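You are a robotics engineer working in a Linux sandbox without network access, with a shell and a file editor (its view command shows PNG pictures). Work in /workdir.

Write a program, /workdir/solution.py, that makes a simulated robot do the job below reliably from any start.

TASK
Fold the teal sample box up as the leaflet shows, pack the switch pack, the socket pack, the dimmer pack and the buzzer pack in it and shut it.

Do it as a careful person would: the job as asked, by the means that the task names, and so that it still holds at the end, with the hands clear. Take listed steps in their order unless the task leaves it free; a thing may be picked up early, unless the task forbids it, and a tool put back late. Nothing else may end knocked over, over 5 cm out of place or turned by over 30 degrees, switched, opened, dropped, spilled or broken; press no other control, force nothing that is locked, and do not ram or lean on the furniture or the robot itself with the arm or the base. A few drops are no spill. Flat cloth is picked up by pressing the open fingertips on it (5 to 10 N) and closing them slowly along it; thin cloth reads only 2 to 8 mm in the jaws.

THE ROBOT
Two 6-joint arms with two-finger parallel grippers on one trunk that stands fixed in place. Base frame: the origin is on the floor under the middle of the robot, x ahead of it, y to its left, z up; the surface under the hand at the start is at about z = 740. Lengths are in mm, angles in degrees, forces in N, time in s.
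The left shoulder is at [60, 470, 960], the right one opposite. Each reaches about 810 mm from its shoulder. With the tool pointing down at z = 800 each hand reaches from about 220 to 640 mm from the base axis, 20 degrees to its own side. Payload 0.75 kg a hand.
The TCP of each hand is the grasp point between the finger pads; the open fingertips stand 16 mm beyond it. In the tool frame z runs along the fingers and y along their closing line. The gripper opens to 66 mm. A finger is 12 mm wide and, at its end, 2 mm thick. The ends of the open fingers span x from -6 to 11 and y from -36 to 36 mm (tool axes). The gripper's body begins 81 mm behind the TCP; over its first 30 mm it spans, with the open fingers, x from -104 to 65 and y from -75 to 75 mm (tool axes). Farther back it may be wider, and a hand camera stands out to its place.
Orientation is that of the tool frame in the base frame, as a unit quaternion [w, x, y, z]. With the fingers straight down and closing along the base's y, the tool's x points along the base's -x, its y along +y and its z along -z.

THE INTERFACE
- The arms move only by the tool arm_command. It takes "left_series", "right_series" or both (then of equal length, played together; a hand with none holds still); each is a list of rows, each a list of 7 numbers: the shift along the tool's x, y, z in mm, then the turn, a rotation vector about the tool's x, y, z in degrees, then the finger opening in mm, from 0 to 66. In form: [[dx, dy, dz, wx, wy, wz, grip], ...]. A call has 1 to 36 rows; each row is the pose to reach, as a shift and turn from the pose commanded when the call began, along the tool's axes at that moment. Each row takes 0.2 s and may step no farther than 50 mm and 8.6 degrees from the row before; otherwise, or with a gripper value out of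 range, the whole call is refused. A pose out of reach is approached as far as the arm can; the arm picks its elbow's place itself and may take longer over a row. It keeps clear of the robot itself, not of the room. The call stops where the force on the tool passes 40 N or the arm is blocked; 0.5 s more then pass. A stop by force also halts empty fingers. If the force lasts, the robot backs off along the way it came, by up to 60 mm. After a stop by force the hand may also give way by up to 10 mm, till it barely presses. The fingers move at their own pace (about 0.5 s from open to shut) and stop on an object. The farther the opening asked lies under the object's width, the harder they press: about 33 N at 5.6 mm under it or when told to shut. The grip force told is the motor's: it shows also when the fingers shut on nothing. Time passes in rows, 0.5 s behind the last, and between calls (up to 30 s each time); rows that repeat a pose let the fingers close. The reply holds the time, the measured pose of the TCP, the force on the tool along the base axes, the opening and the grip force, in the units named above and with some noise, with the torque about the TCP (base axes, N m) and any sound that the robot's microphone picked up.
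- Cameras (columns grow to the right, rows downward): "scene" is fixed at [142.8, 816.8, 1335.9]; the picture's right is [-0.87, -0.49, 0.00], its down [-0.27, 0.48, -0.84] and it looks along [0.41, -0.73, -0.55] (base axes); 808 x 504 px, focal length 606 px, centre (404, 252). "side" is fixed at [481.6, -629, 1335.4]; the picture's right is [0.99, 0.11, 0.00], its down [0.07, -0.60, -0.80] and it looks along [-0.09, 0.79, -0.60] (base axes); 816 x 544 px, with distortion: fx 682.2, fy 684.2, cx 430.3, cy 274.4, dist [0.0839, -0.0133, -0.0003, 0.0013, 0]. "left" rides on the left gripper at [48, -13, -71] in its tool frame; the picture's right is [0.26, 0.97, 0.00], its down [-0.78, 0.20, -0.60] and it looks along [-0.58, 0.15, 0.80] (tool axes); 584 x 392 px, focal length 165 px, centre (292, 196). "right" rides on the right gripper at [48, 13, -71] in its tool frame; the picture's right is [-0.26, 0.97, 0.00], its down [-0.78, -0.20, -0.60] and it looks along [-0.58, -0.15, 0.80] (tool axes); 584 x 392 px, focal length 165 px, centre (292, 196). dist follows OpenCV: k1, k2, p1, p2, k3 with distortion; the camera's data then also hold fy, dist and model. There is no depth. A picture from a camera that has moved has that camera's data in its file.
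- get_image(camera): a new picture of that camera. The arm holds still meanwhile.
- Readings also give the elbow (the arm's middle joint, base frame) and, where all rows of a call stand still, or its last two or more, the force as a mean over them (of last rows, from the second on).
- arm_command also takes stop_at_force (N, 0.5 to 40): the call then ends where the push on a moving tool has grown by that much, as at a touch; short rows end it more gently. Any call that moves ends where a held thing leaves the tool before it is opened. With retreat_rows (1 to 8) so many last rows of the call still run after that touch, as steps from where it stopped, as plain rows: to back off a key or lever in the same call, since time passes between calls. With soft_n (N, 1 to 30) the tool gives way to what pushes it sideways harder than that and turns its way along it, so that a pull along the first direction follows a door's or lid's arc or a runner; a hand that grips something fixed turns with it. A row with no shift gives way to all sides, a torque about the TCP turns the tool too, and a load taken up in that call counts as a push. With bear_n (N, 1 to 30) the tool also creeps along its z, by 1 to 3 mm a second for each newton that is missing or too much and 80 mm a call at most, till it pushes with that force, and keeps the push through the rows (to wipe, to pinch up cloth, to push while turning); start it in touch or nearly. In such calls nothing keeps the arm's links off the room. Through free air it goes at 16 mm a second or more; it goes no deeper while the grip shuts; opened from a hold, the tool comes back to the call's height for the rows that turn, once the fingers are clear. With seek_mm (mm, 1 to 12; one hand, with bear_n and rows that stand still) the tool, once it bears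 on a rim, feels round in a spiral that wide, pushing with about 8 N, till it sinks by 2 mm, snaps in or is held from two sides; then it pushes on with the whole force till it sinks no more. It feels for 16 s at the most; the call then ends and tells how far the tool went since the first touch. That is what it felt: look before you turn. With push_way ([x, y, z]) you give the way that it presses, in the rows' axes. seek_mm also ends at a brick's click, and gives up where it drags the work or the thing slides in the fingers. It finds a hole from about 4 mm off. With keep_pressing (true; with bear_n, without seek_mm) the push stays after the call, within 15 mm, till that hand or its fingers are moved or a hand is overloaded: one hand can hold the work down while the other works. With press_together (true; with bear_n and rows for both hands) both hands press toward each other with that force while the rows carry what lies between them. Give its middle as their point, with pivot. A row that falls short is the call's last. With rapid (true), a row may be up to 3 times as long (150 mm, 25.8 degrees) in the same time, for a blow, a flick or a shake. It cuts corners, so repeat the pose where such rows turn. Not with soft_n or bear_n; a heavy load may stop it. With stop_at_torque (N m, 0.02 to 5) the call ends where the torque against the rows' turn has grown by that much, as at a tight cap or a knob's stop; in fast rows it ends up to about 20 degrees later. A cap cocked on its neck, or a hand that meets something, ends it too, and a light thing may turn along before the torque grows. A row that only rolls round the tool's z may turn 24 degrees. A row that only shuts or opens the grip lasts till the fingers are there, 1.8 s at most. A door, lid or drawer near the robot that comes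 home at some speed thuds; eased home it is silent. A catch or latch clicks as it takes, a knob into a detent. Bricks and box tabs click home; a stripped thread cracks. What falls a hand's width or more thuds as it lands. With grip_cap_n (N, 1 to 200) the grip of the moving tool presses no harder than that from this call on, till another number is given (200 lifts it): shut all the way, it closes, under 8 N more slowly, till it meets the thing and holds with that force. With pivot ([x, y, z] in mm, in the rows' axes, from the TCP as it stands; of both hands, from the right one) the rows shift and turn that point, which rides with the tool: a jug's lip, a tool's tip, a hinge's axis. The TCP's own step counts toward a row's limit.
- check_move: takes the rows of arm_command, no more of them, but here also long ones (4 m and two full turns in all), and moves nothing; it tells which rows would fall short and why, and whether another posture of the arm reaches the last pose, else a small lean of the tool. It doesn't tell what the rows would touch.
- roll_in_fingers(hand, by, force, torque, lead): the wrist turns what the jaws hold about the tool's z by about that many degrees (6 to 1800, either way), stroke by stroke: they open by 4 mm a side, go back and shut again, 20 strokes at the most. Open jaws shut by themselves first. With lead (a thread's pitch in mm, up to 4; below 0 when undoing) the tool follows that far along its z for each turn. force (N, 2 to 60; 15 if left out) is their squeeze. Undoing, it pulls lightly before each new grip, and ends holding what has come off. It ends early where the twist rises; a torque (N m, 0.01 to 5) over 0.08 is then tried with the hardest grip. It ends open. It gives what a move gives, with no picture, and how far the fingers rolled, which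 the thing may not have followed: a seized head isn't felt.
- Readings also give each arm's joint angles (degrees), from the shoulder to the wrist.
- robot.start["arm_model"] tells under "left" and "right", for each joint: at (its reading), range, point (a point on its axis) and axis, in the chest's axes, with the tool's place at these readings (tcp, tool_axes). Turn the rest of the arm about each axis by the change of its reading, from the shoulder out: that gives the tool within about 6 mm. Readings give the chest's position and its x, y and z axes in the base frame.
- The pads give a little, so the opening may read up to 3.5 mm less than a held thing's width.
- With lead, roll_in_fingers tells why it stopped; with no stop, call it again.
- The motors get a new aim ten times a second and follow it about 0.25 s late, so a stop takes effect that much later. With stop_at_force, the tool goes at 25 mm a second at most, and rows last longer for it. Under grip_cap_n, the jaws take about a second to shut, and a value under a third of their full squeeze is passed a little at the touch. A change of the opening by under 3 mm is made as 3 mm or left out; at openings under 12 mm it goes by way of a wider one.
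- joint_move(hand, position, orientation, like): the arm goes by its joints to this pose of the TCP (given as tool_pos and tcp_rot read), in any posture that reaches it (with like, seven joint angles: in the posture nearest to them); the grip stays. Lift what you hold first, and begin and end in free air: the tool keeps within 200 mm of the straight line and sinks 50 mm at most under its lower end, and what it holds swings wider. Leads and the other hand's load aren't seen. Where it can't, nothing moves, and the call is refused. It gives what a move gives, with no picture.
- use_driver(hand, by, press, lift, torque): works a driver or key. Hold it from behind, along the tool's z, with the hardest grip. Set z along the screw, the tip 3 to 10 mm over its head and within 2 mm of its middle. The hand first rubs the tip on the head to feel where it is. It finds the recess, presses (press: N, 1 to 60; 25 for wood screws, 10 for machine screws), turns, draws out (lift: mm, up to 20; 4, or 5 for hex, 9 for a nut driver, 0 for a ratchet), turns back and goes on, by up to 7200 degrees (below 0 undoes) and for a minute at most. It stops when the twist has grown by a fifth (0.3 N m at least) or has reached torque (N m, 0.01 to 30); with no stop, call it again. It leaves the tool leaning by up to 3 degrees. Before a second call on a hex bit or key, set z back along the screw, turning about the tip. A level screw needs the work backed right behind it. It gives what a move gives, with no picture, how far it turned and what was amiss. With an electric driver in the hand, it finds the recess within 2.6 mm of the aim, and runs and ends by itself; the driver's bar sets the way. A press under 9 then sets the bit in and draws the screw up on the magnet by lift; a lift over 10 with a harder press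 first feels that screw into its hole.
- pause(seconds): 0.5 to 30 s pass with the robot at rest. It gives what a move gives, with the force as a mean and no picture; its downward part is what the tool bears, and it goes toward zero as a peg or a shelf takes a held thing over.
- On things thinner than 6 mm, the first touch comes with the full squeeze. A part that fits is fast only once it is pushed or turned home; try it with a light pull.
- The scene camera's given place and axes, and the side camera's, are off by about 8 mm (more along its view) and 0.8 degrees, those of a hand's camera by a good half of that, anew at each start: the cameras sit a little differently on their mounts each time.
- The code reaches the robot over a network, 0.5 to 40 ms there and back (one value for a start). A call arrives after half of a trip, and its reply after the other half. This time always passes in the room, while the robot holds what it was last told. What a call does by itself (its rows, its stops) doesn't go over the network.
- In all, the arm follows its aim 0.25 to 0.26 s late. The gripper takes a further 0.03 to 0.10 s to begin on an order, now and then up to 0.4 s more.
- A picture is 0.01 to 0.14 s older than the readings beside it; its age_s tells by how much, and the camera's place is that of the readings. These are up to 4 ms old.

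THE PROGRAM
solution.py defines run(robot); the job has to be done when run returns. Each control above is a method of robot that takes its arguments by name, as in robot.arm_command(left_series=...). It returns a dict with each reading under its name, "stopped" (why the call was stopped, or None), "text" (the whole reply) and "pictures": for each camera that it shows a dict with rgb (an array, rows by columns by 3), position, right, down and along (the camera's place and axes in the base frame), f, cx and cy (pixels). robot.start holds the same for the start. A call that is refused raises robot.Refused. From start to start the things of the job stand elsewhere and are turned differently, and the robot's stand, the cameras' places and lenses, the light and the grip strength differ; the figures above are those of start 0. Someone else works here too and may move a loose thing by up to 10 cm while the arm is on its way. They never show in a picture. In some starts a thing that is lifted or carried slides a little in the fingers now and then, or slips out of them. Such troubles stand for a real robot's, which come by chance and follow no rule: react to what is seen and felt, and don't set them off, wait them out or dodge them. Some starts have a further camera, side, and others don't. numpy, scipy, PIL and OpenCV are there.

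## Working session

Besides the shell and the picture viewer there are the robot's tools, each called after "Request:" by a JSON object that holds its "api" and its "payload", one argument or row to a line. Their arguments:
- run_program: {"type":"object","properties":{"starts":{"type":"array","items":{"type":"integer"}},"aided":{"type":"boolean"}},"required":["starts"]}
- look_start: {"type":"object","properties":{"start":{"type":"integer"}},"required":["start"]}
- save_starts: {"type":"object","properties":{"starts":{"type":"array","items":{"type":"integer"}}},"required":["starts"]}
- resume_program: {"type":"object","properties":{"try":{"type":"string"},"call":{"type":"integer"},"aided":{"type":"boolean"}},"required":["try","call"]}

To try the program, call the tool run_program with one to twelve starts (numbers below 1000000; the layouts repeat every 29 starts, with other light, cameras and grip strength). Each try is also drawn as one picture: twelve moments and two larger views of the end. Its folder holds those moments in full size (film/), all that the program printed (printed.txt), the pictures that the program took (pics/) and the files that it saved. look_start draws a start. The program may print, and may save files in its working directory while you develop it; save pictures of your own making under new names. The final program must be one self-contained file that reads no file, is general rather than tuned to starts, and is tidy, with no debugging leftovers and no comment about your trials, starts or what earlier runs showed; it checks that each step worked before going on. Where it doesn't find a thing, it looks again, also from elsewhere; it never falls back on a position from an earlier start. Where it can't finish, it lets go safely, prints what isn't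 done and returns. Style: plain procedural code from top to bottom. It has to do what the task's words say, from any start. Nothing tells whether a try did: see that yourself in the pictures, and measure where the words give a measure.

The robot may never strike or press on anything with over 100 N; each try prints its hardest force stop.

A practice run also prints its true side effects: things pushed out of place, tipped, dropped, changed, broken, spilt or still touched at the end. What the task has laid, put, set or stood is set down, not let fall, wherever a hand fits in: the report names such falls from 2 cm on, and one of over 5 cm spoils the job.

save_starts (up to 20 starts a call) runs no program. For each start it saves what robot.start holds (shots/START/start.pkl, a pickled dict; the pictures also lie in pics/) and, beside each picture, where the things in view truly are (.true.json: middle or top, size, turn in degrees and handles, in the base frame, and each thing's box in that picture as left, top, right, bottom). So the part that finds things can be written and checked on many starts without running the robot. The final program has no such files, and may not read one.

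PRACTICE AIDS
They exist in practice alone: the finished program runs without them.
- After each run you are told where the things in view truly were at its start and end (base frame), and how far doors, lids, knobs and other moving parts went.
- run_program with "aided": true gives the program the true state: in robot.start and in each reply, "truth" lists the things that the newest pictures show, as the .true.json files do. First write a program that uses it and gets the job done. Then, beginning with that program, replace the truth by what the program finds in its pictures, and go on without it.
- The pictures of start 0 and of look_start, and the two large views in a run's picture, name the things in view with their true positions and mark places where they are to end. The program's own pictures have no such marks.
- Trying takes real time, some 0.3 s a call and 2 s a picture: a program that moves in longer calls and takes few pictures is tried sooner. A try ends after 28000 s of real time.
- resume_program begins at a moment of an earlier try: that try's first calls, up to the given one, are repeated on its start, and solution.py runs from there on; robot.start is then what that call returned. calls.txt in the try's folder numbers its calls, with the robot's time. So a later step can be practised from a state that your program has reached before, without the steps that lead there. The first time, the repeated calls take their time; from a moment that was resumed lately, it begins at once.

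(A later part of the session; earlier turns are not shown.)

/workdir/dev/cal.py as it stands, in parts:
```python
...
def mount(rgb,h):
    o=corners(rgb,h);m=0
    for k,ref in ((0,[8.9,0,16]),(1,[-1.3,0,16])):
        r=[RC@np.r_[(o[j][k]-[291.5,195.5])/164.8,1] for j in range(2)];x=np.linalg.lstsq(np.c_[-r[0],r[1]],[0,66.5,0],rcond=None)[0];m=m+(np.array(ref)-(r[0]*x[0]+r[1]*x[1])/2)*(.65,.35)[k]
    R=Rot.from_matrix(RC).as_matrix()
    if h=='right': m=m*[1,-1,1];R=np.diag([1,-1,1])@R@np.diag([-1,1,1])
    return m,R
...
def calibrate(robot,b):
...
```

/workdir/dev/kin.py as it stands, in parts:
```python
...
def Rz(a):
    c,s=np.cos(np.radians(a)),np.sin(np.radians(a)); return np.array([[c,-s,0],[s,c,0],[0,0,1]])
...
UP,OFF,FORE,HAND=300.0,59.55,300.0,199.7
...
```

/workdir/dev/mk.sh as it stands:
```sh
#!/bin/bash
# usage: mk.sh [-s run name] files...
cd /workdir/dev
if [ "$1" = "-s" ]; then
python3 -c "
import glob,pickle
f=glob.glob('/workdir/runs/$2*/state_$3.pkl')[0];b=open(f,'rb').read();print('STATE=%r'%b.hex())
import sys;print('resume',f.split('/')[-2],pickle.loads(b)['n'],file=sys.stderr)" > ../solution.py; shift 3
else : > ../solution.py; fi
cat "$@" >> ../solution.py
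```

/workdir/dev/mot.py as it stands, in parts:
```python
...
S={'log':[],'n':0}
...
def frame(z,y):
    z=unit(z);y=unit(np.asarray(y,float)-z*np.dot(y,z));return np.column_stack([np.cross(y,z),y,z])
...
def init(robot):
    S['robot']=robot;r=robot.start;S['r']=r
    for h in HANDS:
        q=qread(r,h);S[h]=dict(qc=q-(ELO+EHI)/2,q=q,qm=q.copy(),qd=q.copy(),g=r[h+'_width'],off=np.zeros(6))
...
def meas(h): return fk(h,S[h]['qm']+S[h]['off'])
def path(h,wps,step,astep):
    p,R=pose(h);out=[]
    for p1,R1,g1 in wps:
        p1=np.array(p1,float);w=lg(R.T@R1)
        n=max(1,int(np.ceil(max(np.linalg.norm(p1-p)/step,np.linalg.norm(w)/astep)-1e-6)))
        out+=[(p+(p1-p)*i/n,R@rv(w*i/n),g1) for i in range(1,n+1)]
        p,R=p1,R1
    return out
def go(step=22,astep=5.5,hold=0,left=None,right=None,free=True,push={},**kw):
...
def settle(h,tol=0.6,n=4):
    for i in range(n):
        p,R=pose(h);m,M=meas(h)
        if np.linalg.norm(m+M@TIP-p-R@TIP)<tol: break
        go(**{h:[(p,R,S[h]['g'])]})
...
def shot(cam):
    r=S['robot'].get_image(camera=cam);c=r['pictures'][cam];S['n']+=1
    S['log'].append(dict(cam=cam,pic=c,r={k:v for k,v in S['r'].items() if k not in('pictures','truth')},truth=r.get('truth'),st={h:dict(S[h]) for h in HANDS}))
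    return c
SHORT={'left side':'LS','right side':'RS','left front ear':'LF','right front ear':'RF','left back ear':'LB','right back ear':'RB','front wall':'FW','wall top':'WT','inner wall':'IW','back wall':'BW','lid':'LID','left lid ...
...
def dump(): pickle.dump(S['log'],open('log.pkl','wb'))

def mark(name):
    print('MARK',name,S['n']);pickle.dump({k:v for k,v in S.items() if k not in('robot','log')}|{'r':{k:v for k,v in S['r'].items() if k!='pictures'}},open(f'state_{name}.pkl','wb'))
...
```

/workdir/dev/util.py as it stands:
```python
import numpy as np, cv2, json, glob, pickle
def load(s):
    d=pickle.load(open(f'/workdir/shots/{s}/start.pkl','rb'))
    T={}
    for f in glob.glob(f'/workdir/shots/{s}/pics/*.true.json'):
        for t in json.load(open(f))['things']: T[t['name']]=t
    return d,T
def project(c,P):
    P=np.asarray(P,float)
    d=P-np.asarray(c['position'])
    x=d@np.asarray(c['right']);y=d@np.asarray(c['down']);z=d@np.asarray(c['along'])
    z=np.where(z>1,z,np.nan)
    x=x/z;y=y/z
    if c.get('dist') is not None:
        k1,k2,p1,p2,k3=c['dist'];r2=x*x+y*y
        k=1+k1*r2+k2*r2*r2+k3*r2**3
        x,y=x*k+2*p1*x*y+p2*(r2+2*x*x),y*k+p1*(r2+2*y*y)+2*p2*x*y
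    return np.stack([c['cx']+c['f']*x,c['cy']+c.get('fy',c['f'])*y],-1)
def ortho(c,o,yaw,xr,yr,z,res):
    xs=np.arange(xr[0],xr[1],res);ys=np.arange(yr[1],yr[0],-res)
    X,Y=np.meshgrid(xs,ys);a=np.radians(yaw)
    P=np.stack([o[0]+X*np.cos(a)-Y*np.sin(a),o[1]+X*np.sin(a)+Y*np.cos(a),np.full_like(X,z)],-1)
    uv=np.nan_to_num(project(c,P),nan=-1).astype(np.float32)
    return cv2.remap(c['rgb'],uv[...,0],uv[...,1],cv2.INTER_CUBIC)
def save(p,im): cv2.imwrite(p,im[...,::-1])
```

Request:
{"api": "resume_program", "payload": {
  "try": "010_start22",
  "call": 34,
  "aided": true
}}

```text
start 22: the program ran to its end; ended at 129 s after 29 calls; force stops 0; side effects: none; picture: runs/013_start22/film.png
truly, at the start (base frame, mm): teal sample box middle [428.0, 41.0, 741.0], turned 14.0 degrees; switch pack middle [501.0, -218.0, 755.0], turned -112.0 degrees; teal sample box inside top [428.0, 43.0, 743.0], turned 14.0 degrees; socket pack middle [313.0, -176.0, 755.0], turned 165.0 degrees; dimmer pack middle [417.0, -245.0, 755.0], turned -53.0 degrees; buzzer pack middle [458.0, -336.0, 755.0], turned -139.0 degrees; teal sample box left side middle [322.0, 14.0, 741.0], turned to -0.0 degrees (shut 90.0, open 0.0); teal sample box left back ear middle [299.0, 105.0, 741.0], turned to 0.0 degrees (shut 90.0, open 0.0); teal sample box left front ear middle [346.0, -78.0, 741.0], turned to -0.0 degrees (shut 90.0, open 0.0); teal sample box back wall middle [405.0, 133.0, 741.0], turned to -0.0 degrees (shut 90.0, open 0.0); teal sample box front wall middle [452.0, -50.0, 741.0], turned to -0.0 degrees (shut 90.0, open 0.0); teal sample box left lid wing middle [287.0, 197.0, 741.0], turned to 0.0 degrees (shut 90.0, open 0.0); teal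 sample box wall top middle [459.0, -78.0, 741.0], turned to -0.0 degrees (shut 90.0, open 0.0); teal sample box inner wall middle [466.0, -105.0, 741.0], turned to -0.0 degrees (shut 90.0, open 0.0); teal sample box lid middle [383.0, 219.0, 741.0], turned to -0.0 degrees (shut 90.0, open 0.0); teal sample box right side middle [534.0, 68.0, 741.0], turned to -0.0 degrees (shut 90.0, open 0.0)
truly, at the end (base frame, mm): teal sample box middle [427.0, 41.0, 742.0], turned 14.0 degrees; switch pack middle [501.0, -218.0, 755.0], turned -112.0 degrees; teal sample box inside top [427.0, 43.0, 743.0], turned 14.0 degrees; socket pack middle [313.0, -176.0, 755.0], turned 165.0 degrees; dimmer pack middle [417.0, -245.0, 755.0], turned -53.0 degrees; buzzer pack middle [458.0, -336.0, 755.0], turned -139.0 degrees; teal sample box left side middle [323.0, 15.0, 750.0], turned to 19.5 degrees (shut 90.0, open 0.0); teal sample box left back ear middle [300.0, 105.0, 750.0], turned to 0.0 degrees (shut 90.0, open 0.0); teal sample box back wall middle [404.0, 132.0, 742.0], turned to 0.0 degrees (shut 90.0, open 0.0); teal sample box left front ear middle [347.0, -77.0, 750.0], turned to 0.0 degrees (shut 90.0, open 0.0); teal sample box front wall middle [451.0, -50.0, 742.0], turned to 0.2 degrees (shut 90.0, open 0.0); teal sample box left lid wing middle [286.0, 197.0, 742.0], turned to 0.0 degrees (shut 90.0, open 0.0); teal sample box lid middle [382.0, 219.0, 742.0], turned to -0.0 degrees (shut 90.0, open 0.0); teal sample box wall top middle [458.0, -78.0, 742.0], turned to -0.0 degrees (shut 90.0, open 0.0); teal sample box right side middle [533.0, 68.0, 742.0], turned to 0.0 degrees (shut 90.0, open 0.0); teal sample box right back ear middle [510.0, 159.0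, 742.0], turned to 0.0 degrees (shut 90.0, open 0.0)
truly, parts that move: teal sample box left side turns from 90 (shut) to 0 (open) degrees: -0 at the start, -0 to 49.1 on the way, 19.5 at the end; teal sample box left back ear turns from 90 (shut) to 0 (open) degrees: 0 at the start, 0 to 0 on the way, 0 at the end; teal sample box left front ear turns from 90 (shut) to 0 (open) degrees: -0 at the start, -0 to -0 on the way, 0 at the end; teal sample box back wall turns from 90 (shut) to 0 (open) degrees: -0 at the start, -0 to -0 on the way, 0 at the end; teal sample box front wall turns from 90 (shut) to 0 (open) degrees: -0 at the start, -0 to 0.2 on the way, 0.2 at the end; teal sample box left lid wing turns from 90 (shut) to 0 (open) degrees: 0 at the start, 0 to 0 on the way, 0 at the end; teal sample box wall top turns from 90 (shut) to 0 (open) degrees: -0 at the start, -0 to -0 on the way, -0 at the end; teal sample box inner wall turns from 90 (shut) to 0 (open) degrees: -0 at the start, -0 to -0 on the way, -0 at the end
close A l tip [-77.9  42.1   3. ] err [-0.9  2.1 -1. ] F [ 0. -5. 17.] w 57.1
    B l tip [-134.9   42.2    0.3] err [-0.9  2.2 -1.2] F [ 0. -5. 17.] w 57.1
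 TRUE ([427.0, 41.0, 741.0], 14.0, 0) 
10 A l tip [-78.1  42.4   3.1] err [-1.5  2.4 -0.9] F [-5.  8. 14.] w 56.8
    B l tip [-134.7   42.8    8.5] err [-1.6  2.8 -1.7] F [-5.  8. 14.] w 56.8
 TRUE ([427.0, 41.0, 741.0], 14.0, 0) LS=9
20 A l tip [-77.9  42.4   3.1] err [-1.2  2.4 -1.1] F [-7. 11. 16.] w 56.0
    B l tip [-132.1   42.9   16.9] err [-1.3  2.9 -1.7] F [-7. 11. 16.] w 56.0
 TRUE ([427.0, 41.0, 741.0], 14.0, 0) LS=19
30 A l tip [-77.9  42.7   3.4] err [-1.2  2.7 -0.9] F [-7. 12. 16.] w 55.4
    B l tip [-129.    43.1   24.8] err [-1.6  3.1 -1.7] F [-7. 12. 16.] w 55.4
 TRUE ([427.0, 41.0, 741.0], 14.0, 0) LS=29
40 A l tip [-77.5  42.7   3.4] err [-1.   2.7 -1. ] F [-9. 15. 19.] w 54.5
    B l tip [-124.    43.1   31.8] err [-1.5  3.1 -1.8] F [-9. 15. 19.] w 54.5
 TRUE ([427.0, 41.0, 741.0], 14.0, 0) LS=39
50 A l tip [-78.4  42.9   3.7] err [-1.5  2.9 -1.1] F [-11.  16.  21.] w 52.5
    B l tip [-117.9   43.3   38.3] err [-1.8  3.3 -1.3] F [-11.  16.  21.] w 52.5
 TRUE ([427.0, 41.0, 741.0], 14.0, 0) LS=49
open A l tip [-78.3  42.8   3.6] err [-2.5  2.8 -0.3] F [ 4. -2. 21.] w 63.2
    B l tip [-125.4   42.4   45.8] err [-2.3  2.4  0. ] F [ 4. -2. 21.] w 63.2
 TRUE ([427.0, 41.0, 741.0], 14.0, 0) LS=20
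away A l tip [-48.8  41.1  32. ] err [-0.5  1.1 -0.9] F [-15.  20.   4.] w 66.1
    B l tip [-98.4  40.7  75.6] err [-0.7  0.7 -1.1] F [-15.  20.   4.] w 66.1
 TRUE ([427.0, 41.0, 742.0], 14.0, 0) LS=20
 TRUE ([427.0, 41.0, 742.0], 14.0, 0) LS=20
MARK up 63
```

```bash
cd /workdir
cat dev/maps.py; python3 -c "
import sys;sys.path.insert(0,'dev')
from util import *
d,T=load(0)
for k,v in T.items():
    if 'teal sample box ' not in k or 'inside' in k or k.endswith('lid'): print(v)
"; ls tmp
```

```text
from util import *
ims=[]
for s in range(29):
    d,T=load(s)
    A=[ortho(d['pictures'][c],(0,0),-90,(-700,500),(50,950),740,3.2) for c in ('scene','side')]
    g=[a.astype(int).max(2) for a in A]
    im=np.where((g[0]>=g[1])[...,None],A[0],A[1]).copy()
    im=np.clip(im*1.3,0,255).astype(np.uint8)
    f=lambda x,y:(int((700-y)/3.2),int((950-x)/3.2))
    for y in (470,-470): cv2.circle(im,f(60,y),int(600/3.2),(255,255,0),1)
    cv2.line(im,f(200,600),f(200,-600),(255,0,0),1)
    cv2.putText(im,str(s),(5,20),0,0.7,(255,255,0),2)
    ims.append(im)
    for n in ('leaflet','marker pen'):
        if n in T: print(s,T[n])
ims.append(ims[0]*0)
save('../tmp/a.png',np.vstack([np.hstack(ims[i*5:i*5+5]) for i in range(6)]))
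{'name': 'teal sample box', 'centre': [437.0, 186.0, 741.0], 'size': [168.0, 138.0, 3.0], 'yaw': -22.0, 'tilt': 0, 'foot_top_z': [740.0, 743.0], 'box': [255, 85, 366, 197]}
{'name': 'switch pack', 'centre': [524.0, -194.0, 755.0], 'size': [54.0, 42.0, 30.0], 'yaw': -146.0, 'tilt': 0, 'foot_top_z': [740.0, 770.0], 'box': [65, 114, 125, 153]}
{'name': 'teal sample box inside', 'top': [438.0, 188.0, 743.0], 'size': [141.0, 101.0], 'yaw': -22.0}
{'name': 'socket pack', 'centre': [400.0, -72.0, 755.0], 'size': [54.0, 42.0, 30.0], 'yaw': 160.0, 'tilt': 0, 'foot_top_z': [740.0, 770.0], 'box': [134, 49, 184, 106]}
{'name': 'dimmer pack', 'centre': [495.0, -100.0, 755.0], 'size': [54.0, 42.0, 30.0], 'yaw': -83.0, 'tilt': 0, 'foot_top_z': [740.0, 770.0], 'box': [123, 118, 173, 152]}
{'name': 'buzzer pack', 'centre': [597.0, -123.0, 755.0], 'size': [54.0, 42.0, 30.0], 'yaw': 86.0, 'tilt': 0, 'foot_top_z': [740.0, 770.0]}
a.png
b.png
fits.pkl
sc0.png
sc10.png
sc20.png
```

```bash
cd /workdir/dev; python3 maps.py >/dev/null; python3 -c "
from util import *
for s in range(29):
    d,T=load(s);b=T['teal sample box']
    print(s,b['centre'][:2],b['yaw'],[[int(v) for v in T[n+' pack']['centre'][:2]] for n in ('switch','socket','dimmer','buzzer') if n+' pack' in T])
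"
```

```text
0 [437.0, 186.0] -22.0 [[524, -194], [400, -72], [495, -100], [597, -123]]
1 [368.0, 171.0] -19.0 [[454, -152], [346, -218], [400, -311], [342, -131]]
2 [394.0, 111.0] 22.0 [[307, -350], [347, -122], [502, -128], [269, -130]]
3 [336.0, 114.0] 71.0 [[441, -99], [588, -69], [621, -182], [629, 58]]
4 [367.0, 97.0] -29.0 [[255, -189], [567, -92], [454, -104], [438, -244]]
5 [436.0, 237.0] -8.0 [[529, -136], [390, -95], [362, -213], [455, -179]]
6 [391.0, 158.0] -6.0 [[304, -107], [544, -120], [444, -75], [485, -195]]
7 [381.0, 102.0] 11.0 [[435, -199], [555, -286], [507, -76], [379, -278]]
8 [431.0, 108.0] -23.0 [[339, -170], [478, -188], [412, -114], [600, -104]]
9 [494.0, 318.0] 178.0 [[457, -37], [640, -75], [366, -108], [349, -202]]
10 [442.0, 204.0] 2.0 [[366, -226], [544, -164], [375, -101], [626, -233]]
11 [396.0, 187.0] -44.0 [[486, -136], [633, -119], [498, -38], [382, -122]]
12 [342.0, 135.0] 2.0 [[289, -103], [395, -298], [409, -164], [501, -19]]
13 [321.0, 156.0] 18.0 [[470, -73], [594, 129], [521, 12], [675, -152]]
14 [475.0, 219.0] 1.0 [[396, -142], [388, -230], [571, -99], [565, -21]]
15 [428.0, 32.0] 34.0 [[422, -308], [342, -206], [493, -193], [269, -98]]
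16 [423.0, 178.0] 14.0 [[312, -122], [529, -322], [405, -119], [434, -339]]
17 [448.0, 244.0] -8.0 [[478, -88], [603, 29], [497, -204], [488, 3]]
18 [389.0, 192.0] 12.0 [[500, -41], [369, -46], [474, -173], [587, -77]]
19 [374.0, 140.0] 16.0 [[511, -225], [388, -98], [485, -72], [357, -225]]
20 [501.0, 175.0] 14.0 [[416, -66], [413, -156], [548, -68], [575, -224]]
21 [407.0, 179.0] -7.0 [[398, -247], [320, -105], [398, -107], [561, -53]]
22 [428.0, 41.0] 14.0 [[501, -218], [313, -176], [417, -245], [458, -336]]
23 [444.0, 230.0] -27.0 [[374, -64], [371, -225], [532, 7], [552, -121]]
24 [463.0, 141.0] -16.0 [[474, -118], [571, -191], [625, -110], [451, -264]]
25 [345.0, 157.0] 48.0 [[575, -242], [451, -154], [622, -74], [622, 56]]
26 [510.0, 190.0] -4.0 [[366, -48], [613, -98], [457, -281], [557, -176]]
27 [370.0, 164.0] 18.0 [[425, -81], [598, -223], [492, -241], [524, -49]]
28 [268.0, 348.0] 33.0 [[439, -90], [281, 77], [451, 100], [533, 56]]
```

View /workdir/tmp/a.png

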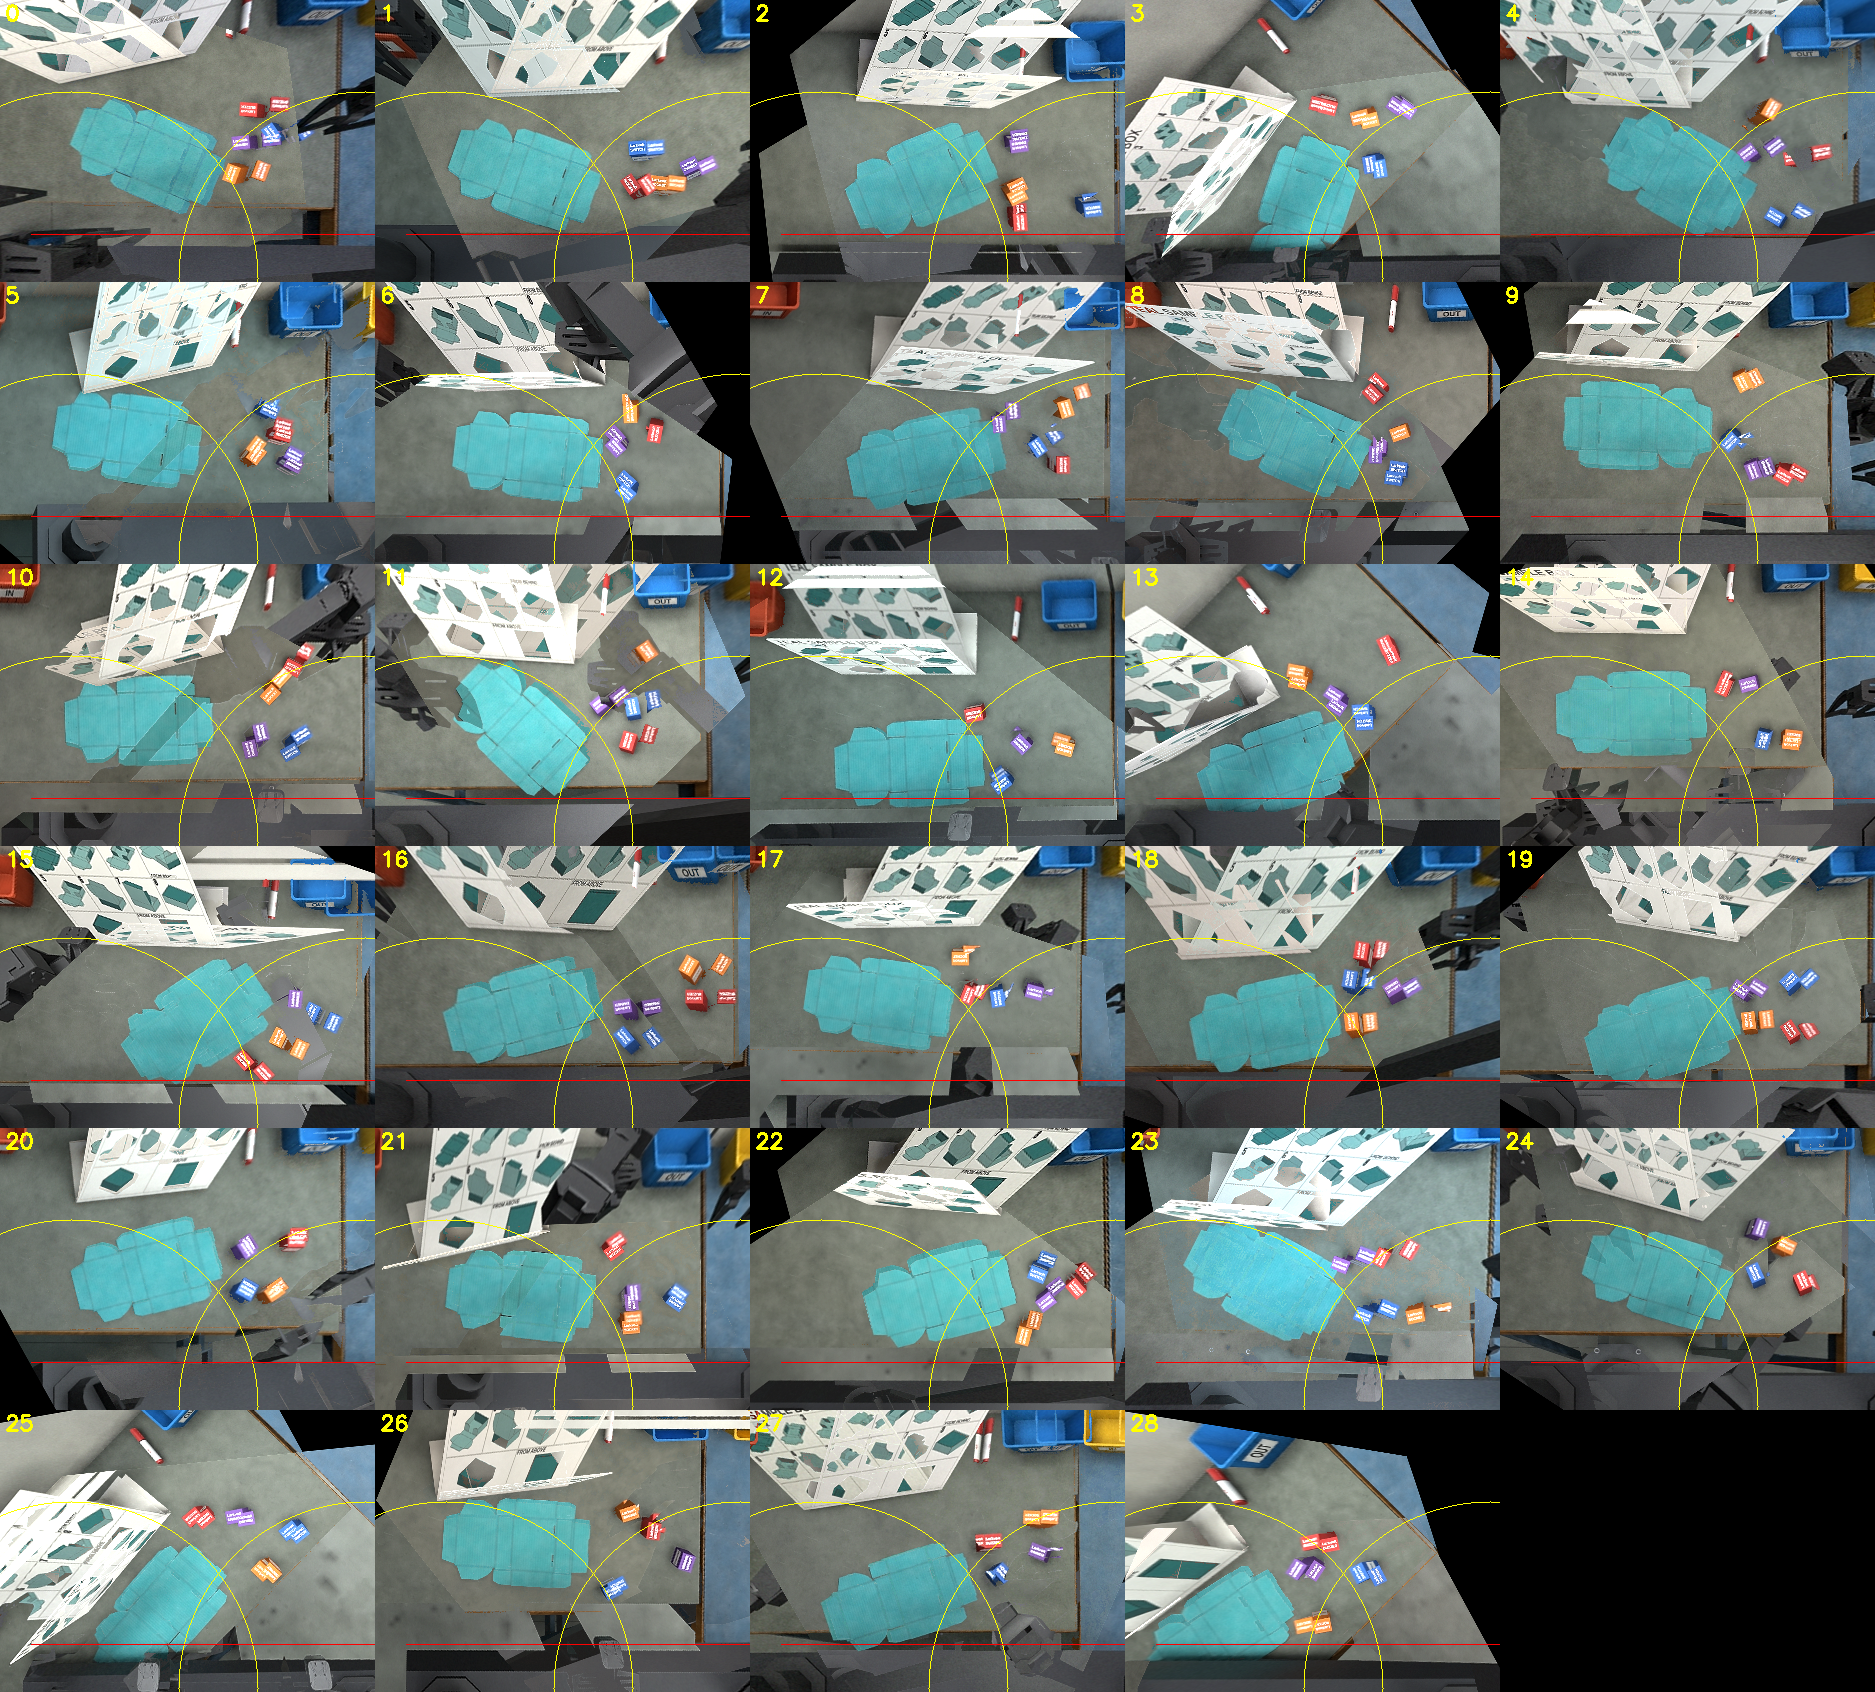

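```bash
cd /workdir; ls runs/012_start22/pics | head -30; python3 - <<'EOF'
import cv2,glob,numpy as np
fs=sorted(glob.glob('runs/012_start22/pics/*left.png'))
a=cv2.imread('shots/10/pics/000_left.png');b=cv2.imread(fs[-1])
g=lambda im:cv2.resize((255*(im/255.)**0.5).astype(np.uint8),None,fx=1.6,fy=1.6,interpolation=cv2.INTER_CUBIC)
cv2.imwrite('tmp/a.png',np.hstack([g(a),g(b)]))
EOF
```

```text
064_left.json
064_left.png
066_left.json
066_left.png
068_left.json
068_left.png
071_left.json
071_left.png
073_left.json
073_left.png
074_side.json
074_side.png
```

View /workdir/tmp/a.png

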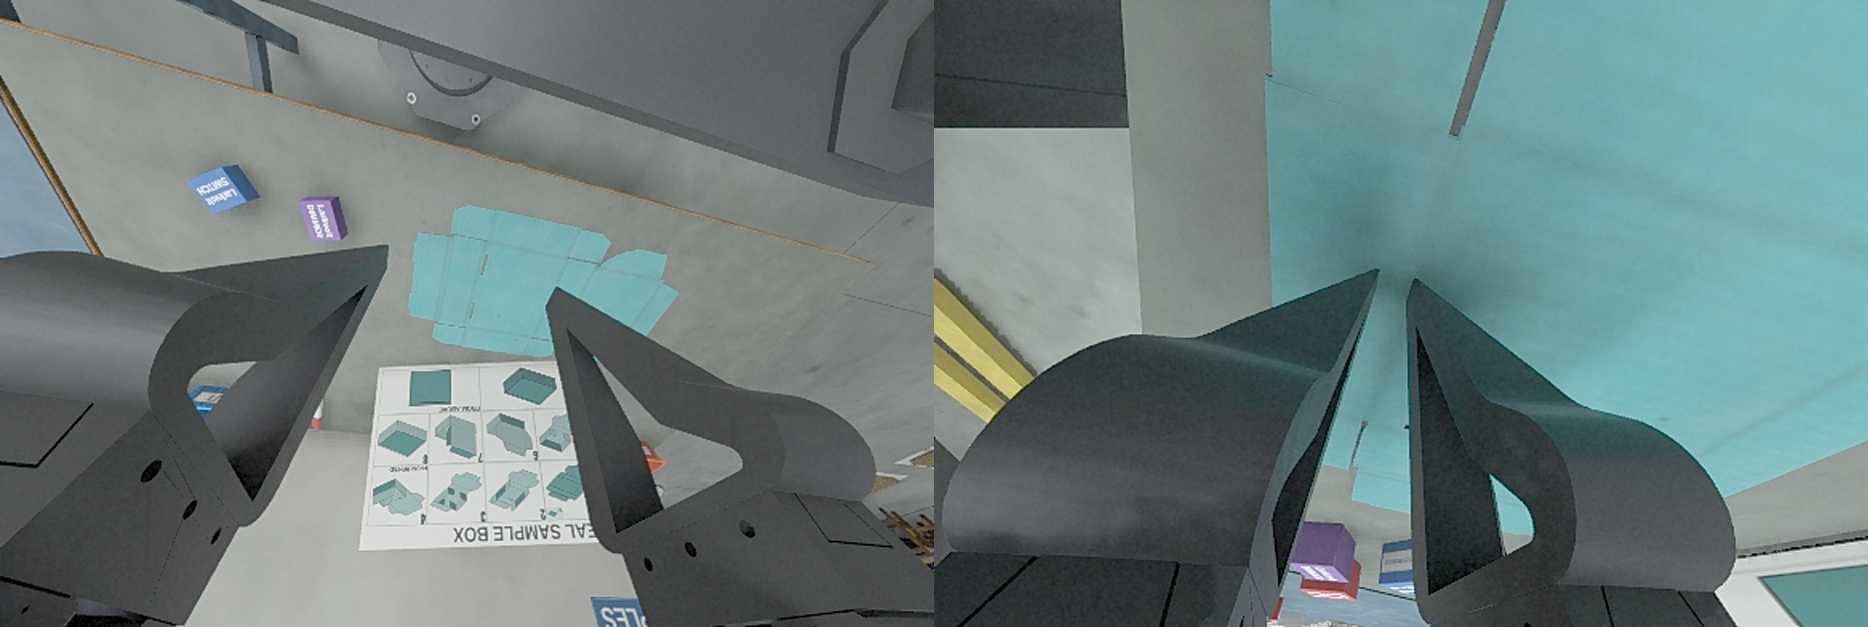

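```bash
cd /workdir/dev; cat > /tmp/t.py <<'EOF'
exec(open('kin.py').read());exec(open('mot.py').read());exec(open('cal.py').read())
import cv2
m1,R=mount(cv2.imread('../shots/10/pics/000_left.png')[...,::-1].copy(),'left')
m2,_=mount(cv2.imread('../shots/22/pics/000_left.png')[...,::-1].copy(),'left')
print(m1,m2)
def tri(a,b,s):
    r1=R@np.r_[(np.array(a)/1.6-[292,196])/164.8,1];r2=R@np.r_[((np.array(b)-[934,0])/1.6-[292,196])/164.8,1]
    o1=m1-[0,s*33,0];o2=m2-[0,s*5.95,0]
    x=np.linalg.lstsq(np.c_[r1,-r2],o2-o1,rcond=None)[0];p=o1+r1*x[0];q=o2+r2*x[1];return np.round((p+q)/2,1),round(np.linalg.norm(p-q),1)
for n,a,b,s in (('tip',(556,289),(1415,280),1),('inner base',(603,548),(1420,605),1),('hole apex',(567,327),(1420,303),1),('hole base',(618,532),(1428,593),1),('bulge start',(680,380),(1492,398),1),('outer',(788,450),(1577,500),1),('bulge base',(770,490),(1565,585),1),('far bulge start',(750,388),(1580,405),1),('far bulge base',(870,500),(1725,590),1),('L far bulge start',(165,273),(1195,337),-1)):
    print(n,tri(a,b,s))
EOF
python3 /tmp/t.py
```

```text
[ 51.93620809 -15.18768204 -75.81941688] [ 50.32044024  -9.54872101 -64.2690717 ]
tip (array([ 7.7,  0.7, 15.8]), np.float64(0.6))
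inner base (array([-25.6,   8.7, -56.9]), np.float64(0.7))
hole apex (array([ 7.4,  0.5, -3.3]), np.float64(6.9))
hole base (array([-15.9,   7.2, -56.2]), np.float64(0.3))
bulge start (array([ 20.2,   7. , -39.3]), np.float64(0.0))
outer (array([ 25.1,   9.6, -55. ]), np.float64(1.7))
bulge base (array([ 19.1,   9.2, -59.3]), np.float64(0.2))
far bulge start (array([ 24.1,  18.7, -41.5]), np.float64(0.7))
far bulge base (array([ 20.5,  27.7, -59.4]), np.float64(0.2))
L far bulge start (array([ 19.4, -25. , -36.9]), np.float64(0.1))
```

```bash
cd /workdir
cd dev; cat > ex.py <<'EOF'
def truepose():
    T={t['name'].replace('teal sample box','').strip():t for t in (S['r'].get('truth') or [])}
    c=np.array(T['']['centre'][:2]);num=0j
    for n,a in (('lid',1j),('back wall',1j),('front wall',-1j),('inner wall',-1j),('left side',-1),('right side',1)):
        if n in T: v=np.array(T[n]['centre'][:2])-c;v=complex(*v)/a;num+=v*abs(v)*np.sign((v*np.exp(-1j*np.radians(T['']['yaw']))).real)
    return np.r_[c,np.degrees(np.angle(num))]
def sync():
    t=truepose()
    if 'gauge' not in S: o,B=S['box'];S['gauge']=np.r_[o[:2],np.degrees(np.arctan2(B[1,0],B[0,0]))]-t
    t=t+S['gauge'];S['box']=(np.r_[t[:2],S['box'][0][2]],Rz(t[2]))
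def st(tag,h='left'):
    T={t['name']:t for t in (S['r'].get('truth') or [])};b=T['teal sample box'];o,B=S['box'];m,M=meas(h);w=S['r'][h+'_width']
    f=lambda v:' '.join(f'{x:.0f}' for x in v)
    print(f"{tag}: +[{f(B.T@(m+M@(TIP+[0,w/2,0])-o))}] -[{f(B.T@(m+M@(TIP-[0,w/2,0])-o))}] w{w:.1f} | {f(truepose())} z{b['centre'][2]-740:.0f} t{b['tilt']}",' '.join(f"{s}={T['teal sample box '+n]['now']:.0f}" for n,s in SHORT.items() if 'teal sample box '+n in T and abs(T['teal sample box '+n]['now'])>=0.5),*[l for l in S['r']['text'].split('\n') if any(w in l for w in ('click','thud','sound','heard'))])
def sd(a): return np.sin(np.radians(a))
def cd(a): return np.cos(np.radians(a))
def hp(p,z,y,g,gc=None,f=0):
    o,B=S['box'];R=B@frame(z,y);return (o+B@np.array(p,float)-R@(TIP+[0,f*g/2,0]),R,g if gc is None else gc)
def flap(c,d,s):
    c=np.array(c,float);d=np.array(d,float)
    return lambda u,z,a,g,gc=None:hp(c+d*u+EZ*z,d*sd(a)-EZ*cd(a),-s*(d*cd(a)+EZ*sd(a)),g,gc,s)
def lift(h,c,d,s,L,t0,a1,ua=-8,tag='',hi=None):
    P=flap(c,d,s);E=lambda t:np.array([L*cd(t)+sd(t),1.5+L*sd(t)-cd(t)])-[ua,3]
    go(**{h:([P(ua,hi,-2,66)] if hi else [])+[P(ua-1,15,-2,66)]});settle(h)
    go(**{h:[P(ua-1,6,-2,66)]});settle(h)
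    push={h:[0,0,-10]};v=E(t0);e=max(0,v[1]*cd(2.3)+v[0]*sd(2.3))
    def arc(t,sq=3):
        v=E(t);g=np.sqrt(v@v-e*e);a=np.degrees(np.arctan2(v[1],v[0])-np.arctan2(e,g));return a,g-.11*e
    go(**{h:[P(ua-1,4,-2.2,66)]},push=push);a,g=arc(t0)
    go(**{h:[P(ua,4,-2.3,x,x-1) for x in np.arange(58,g+4,-8)]+[P(ua,4,a,g,g-3.5)]},push=push,hold=1);st(tag+' close',h)
    w=[];t=t0
    while a<a1: t+=4;a,g=arc(t);w.append(P(ua,4,a,g,g-3))
    go(**{h:w},push=push);st(tag+f' up {t}',h)
    go(**{h:[P(ua,4,a,x) for x in (min(66,g+6),66)]},push=push)
    go(**{h:[P(ua,12,a,66),P(ua-1,t*.3+10,-2,66)]});st(tag+' rest',h)
    return t-30
def finish(h,c,d,s,top,tag=''):
    P=flap(c,d,s);push={h:[0,0,-8]}
    go(**{h:[P(-5,6,-1,66)]});go(**{h:[P(-5,4,-1,66)]},push=push)
    go(**{h:[P(-5,4,-1,x) for x in range(56,10,-8)]+[P(-2,4,0,3,0)]},push=push,hold=2);st(tag+' pinch',h)
    go(**{h:[P(-2,4,top-90,3,0)]},push=push,astep=4);st(tag+' over',h)
    go(**{h:[P(-2,6,0,3,0)]});go(**{h:[P(-8,7,0,16)]},hold=1);go(**{h:[P(-8,70,0,16)]});st(tag+' free',h)
EOF
cat > e1.py <<'EOF'
def run(robot):
    init(robot)
    try:
        b=[t for t in robot.start['truth'] if t['name']=='teal sample box'][0]
        calibrate(robot,[*b['centre'][:2],b['yaw']]);sync();mark('cal')
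        h='left';go(left=[hp([0,30,100],-EZ,[0,1,0],66),hp([0,30,8],-EZ,[0,1,0],66)]);settle(h)
        push={h:[0,0,-8]};go(left=[hp([0,30,4],-EZ,[0,1,0],66)],push=push);st('press')
        S['box']=(np.array([435,260,S['box'][0][2]]),Rz(0));go(left=[hp([0,30,4],-EZ,[0,1,0],66)],push=push,step=10,astep=3);st('dragged')
        go(left=[hp([0,30,100],-EZ,[0,1,0],66)]);st('off');sync();shot('left');mark('placed')
        for c,d,s,n in (([-84,0,0],[-1,0,0],1,'LS'),):
            t=lift(h,c,d,s,50.2,0,50,tag=n,hi=80);sync()
            t=lift(h,c,d,s,50.2,t,48,tag=n);sync();mark('l2')
            finish(h,c,d,s,122,n);sync();shot('left');shot('side');mark(n)
    finally: dump()
EOF
./mk.sh kin.py mot.py cal.py ex.py e1.py
```

```text
(no output)
```

Request:
{"api": "run_program", "payload": {
  "starts": [16],
  "aided": true
}}

```text
start 16: the program ran to its end; ended at 153 s after 82 calls; force stops 0; side effects: none; picture: runs/014_start16/film.png
truly, at the start (base frame, mm): teal sample box middle [423.0, 178.0, 741.0], turned 14.0 degrees; switch pack middle [312.0, -122.0, 755.0], turned -141.0 degrees; teal sample box inside top [422.0, 179.0, 743.0], turned 14.0 degrees; socket pack middle [529.0, -322.0, 755.0], turned -31.0 degrees; dimmer pack middle [405.0, -119.0, 755.0], turned 99.0 degrees; buzzer pack middle [434.0, -339.0, 755.0], turned 89.0 degrees; teal sample box left front ear middle [340.0, 59.0, 741.0], turned to -0.0 degrees (shut 90.0, open 0.0); teal sample box left side middle [317.0, 151.0, 741.0], turned to -0.0 degrees (shut 90.0, open 0.0); teal sample box front wall middle [446.0, 86.0, 741.0], turned to -0.0 degrees (shut 90.0, open 0.0); teal sample box left back ear middle [294.0, 242.0, 741.0], turned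 to 0.0 degrees (shut 90.0, open 0.0); teal sample box wall top middle [453.0, 59.0, 741.0], turned to -0.0 degrees (shut 90.0, open 0.0); teal sample box inner wall middle [460.0, 32.0, 741.0], turned to -0.0 degrees (shut 90.0, open 0.0); teal sample box back wall middle [399.0, 269.0, 741.0], turned to -0.0 degrees (shut 90.0, open 0.0); teal sample box left lid wing middle [282.0, 334.0, 741.0], turned to 0.0 degrees (shut 90.0, open 0.0); teal sample box right front ear middle [552.0, 113.0, 741.0], turned to -0.0 degrees (shut 90.0, open 0.0); teal sample box right side middle [528.0, 205.0, 741.0], turned to -0.0 degrees (shut 90.0, open 0.0)
truly, at the end (base frame, mm): teal sample box middle [415.0, 196.0, 742.0], turned 14.0 degrees; switch pack middle [312.0, -122.0, 755.0], turned -141.0 degrees; teal sample box inside top [415.0, 198.0, 743.0], turned 14.0 degrees; socket pack middle [529.0, -322.0, 755.0], turned -31.0 degrees; dimmer pack middle [405.0, -119.0, 755.0], turned 99.0 degrees; buzzer pack middle [434.0, -339.0, 755.0], turned 89.0 degrees; teal sample box left side middle [310.0, 171.0, 749.0], turned to 16.5 degrees (shut 90.0, open 0.0); teal sample box left front ear middle [333.0, 79.0, 749.0], turned to 0.8 degrees (shut 90.0, open 0.0); teal sample box left back ear middle [288.0, 262.0, 749.0], turned to 0.7 degrees (shut 90.0, open 0.0); teal sample box front wall middle [437.0, 105.0, 742.0], turned to 0.9 degrees (shut 90.0, open 0.0); teal sample box back wall middle [393.0, 288.0, 742.0], turned to 0.0 degrees (shut 90.0, open 0.0); teal sample box wall top middle [444.0, 77.0, 742.0], turned to 0.1 degrees (shut 90.0, open 0.0); teal sample box inner wall middle [451.0, 50.0, 743.0], turned to 0.1 degrees (shut 90.0, open 0.0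); teal sample box left lid wing middle [275.0, 354.0, 742.0], turned to 1.4 degrees (shut 90.0, open 0.0); teal sample box right side middle [521.0, 222.0, 742.0], turned to 0.3 degrees (shut 90.0, open 0.0); teal sample box lid middle [372.0, 374.0, 742.0], turned to 0.0 degrees (shut 90.0, open 0.0)
truly, parts that move: teal sample box left front ear turns from 90 (shut) to 0 (open) degrees: -0 at the start, -0 to 0.8 on the way, 0.8 at the end; teal sample box left side turns from 90 (shut) to 0 (open) degrees: -0 at the start, -0 to 52.7 on the way, 16.5 at the end; teal sample box front wall turns from 90 (shut) to 0 (open) degrees: -0 at the start, -0 to 1.5 on the way, 0.9 at the end; teal sample box left back ear turns from 90 (shut) to 0 (open) degrees: 0 at the start, 0 to 0.7 on the way, 0.7 at the end; teal sample box wall top turns from 90 (shut) to 0 (open) degrees: -0 at the start, -0 to 0.1 on the way, 0.1 at the end; teal sample box inner wall turns from 90 (shut) to 0 (open) degrees: -0 at the start, -0 to 0.1 on the way, 0.1 at the end; teal sample box back wall turns from 90 (shut) to 0 (open) degrees: -0 at the start, -0.1 to 2.4 on the way, 0 at the end; teal sample box left lid wing turns from 90 (shut) to 0 (open) degrees: 0 at the start, 0 to 1.6 on the way, 1.4 at the end
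cal [-0.8, -0.07, -0.02, 2.31, -0.32, -3.56, 0.23, -0.09, -0.2, -0.04, 0.17, 0.35, 0.69, 0.58, -0.42, -2.67, -0.11, 1.33, -0.05, -0.23, -0.23, -0.19, 0.1, 0.15, -0.53, 423.65, 176.86, 14.38] [1.3 2.2 0.8 1.1 1.  0.6 0.9 1.  1.1 1.9 1.2 1.3 1.6 1.4]
MARK cal 34
press: +[-1 64 4] -[-1 -2 4] w65.9 | 423 178 14 z1 t0 
dragged: +[-6 47 3] -[-6 -18 5] w64.4 | 431 201 14 z2 t0 
off: +[-0 64 103] -[-0 -2 103] w65.9 | 432 202 14 z2 t0 
MARK placed 43
LS close: +[-78 1 3] -[-133 1 1] w55.4 | 432 202 14 z1 t0 
LS up 60: +[-77 1 5] -[-108 1 42] w48.2 | 432 202 14 z1 t0 LS=0
LS rest: +[-75 -2 29] -[-141 -2 27] w65.9 | 436 202 14 z2 t0 LS=1 LB=1
LS close: +[-83 0 3] -[-131 0 1] w48.2 | 438 202 14 z1 t0 LS=1 LB=1
LS up 90: +[-83 0 7] -[-111 0 41] w43.6 | 438 202 14 z1 t0 LS=53 LB=1
LS rest: +[-77 -1 36] -[-143 -1 34] w65.9 | 402 193 15 z107 t61 LS=23 LB=1 BW=1 LW=2
MARK l2 73
LS pinch: +[-101 2 3] -[-101 2 3] w0.0 | 416 194 13 z13 t8 LS=8 LF=1 LB=1 FW=2 BW=2 LID=1 LW=2
LS over: +[-101 2 3] -[-101 2 3] w0.0 | 416 194 13 z13 t8 LS=8 LF=1 LB=1 FW=2 BW=2 LID=1 LW=2
LS free: +[-75 1 68] -[-91 1 68] w15.8 | 415 196 14 z2 t0 LS=16 LF=1 LB=1 FW=1 LW=1
MARK LS 82
```

View /workdir/runs/014_start16/film.png

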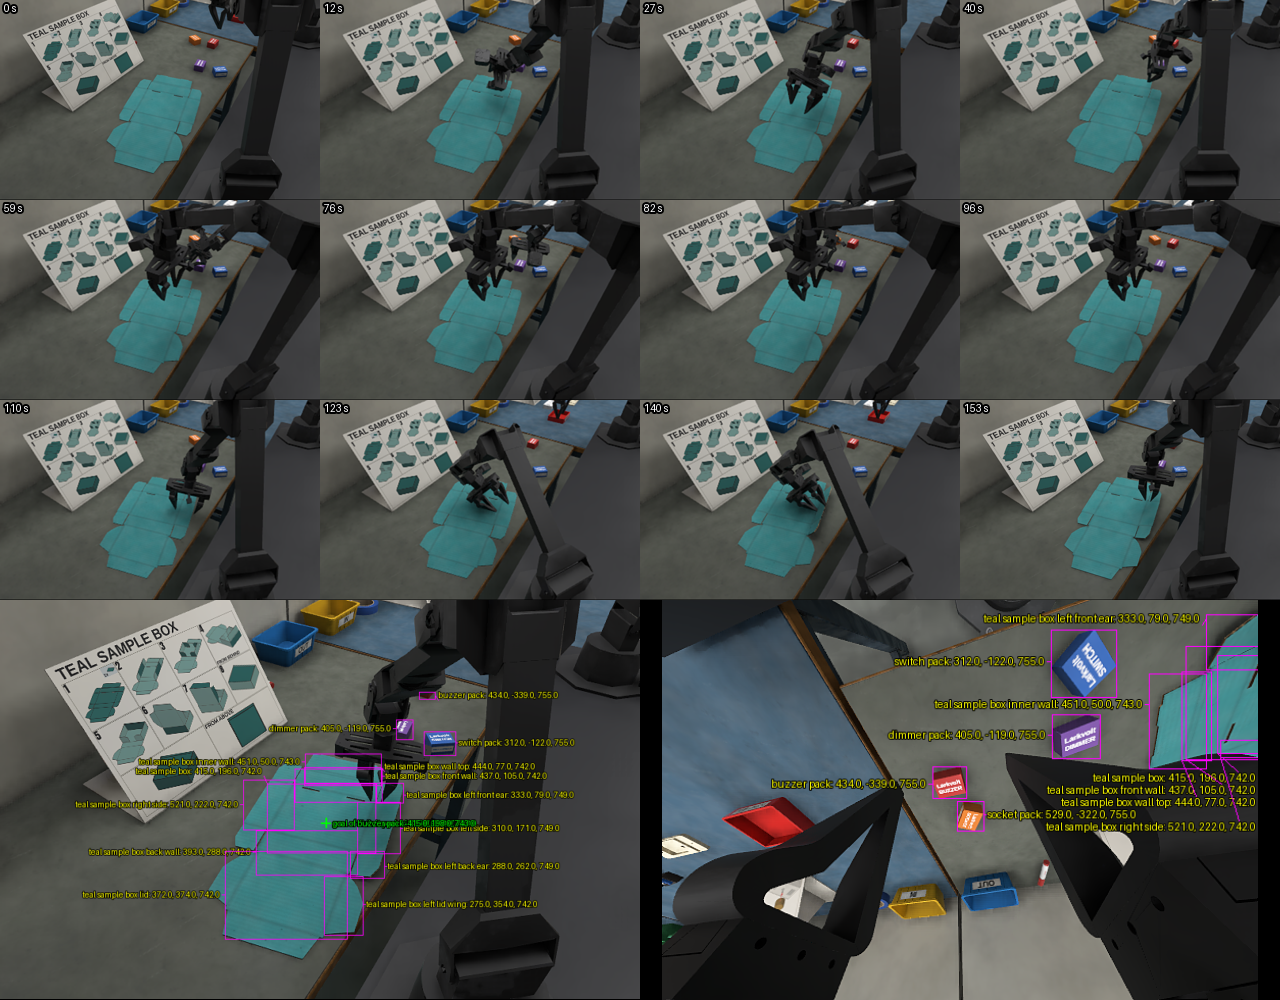

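```bash
cd /workdir; sed -n 35,84p runs/014_start16/calls.txt | cut -c1-200; ls runs/014_start16/film
```

```text
35 99.1 s arm_command
36 99.8 s arm_command
37 100.5 s arm_command
38 101.2 s arm_command
39 102.0 s arm_command
40 102.7 s arm_command
41 105.0 s arm_command
42 106.5 s arm_command
43 106.5 s get_image
44 110.5 s arm_command
45 111.2 s arm_command
46 111.9 s arm_command
47 112.7 s arm_command
48 113.5 s arm_command
49 114.2 s arm_command
50 114.9 s arm_command
51 115.7 s arm_command
52 116.4 s arm_command
53 117.2 s arm_command
54 117.9 s arm_command
55 118.8 s arm_command
56 122.3 s arm_command
57 123.3 s arm_command
58 126.0 s arm_command
59 126.8 s arm_command
60 127.5 s arm_command
61 128.2 s arm_command
62 128.9 s arm_command
63 129.7 s arm_command
64 130.4 s arm_command
65 131.1 s arm_command
66 131.8 s arm_command
67 132.5 s arm_command
68 133.2 s arm_command
69 134.0 s arm_command
70 135.6 s arm_command
71 139.6 s arm_command
72 140.5 s arm_command
73 143.4 s arm_command
74 144.5 s arm_command
75 145.2 s arm_command
76 147.5 s arm_command
77 149.7 s arm_command
78 151.4 s arm_command
79 152.3 s arm_command
80 153.4 s arm_command
81 153.4 s get_image
82 153.5 s get_image
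00_0s.png
01_12s.png
02_27s.png
03_40s.png
04_59s.png
05_76s.png
06_82s.png
07_96s.png
08_110s.png
09_123s.png
10_140s.png
11_153s.png
```

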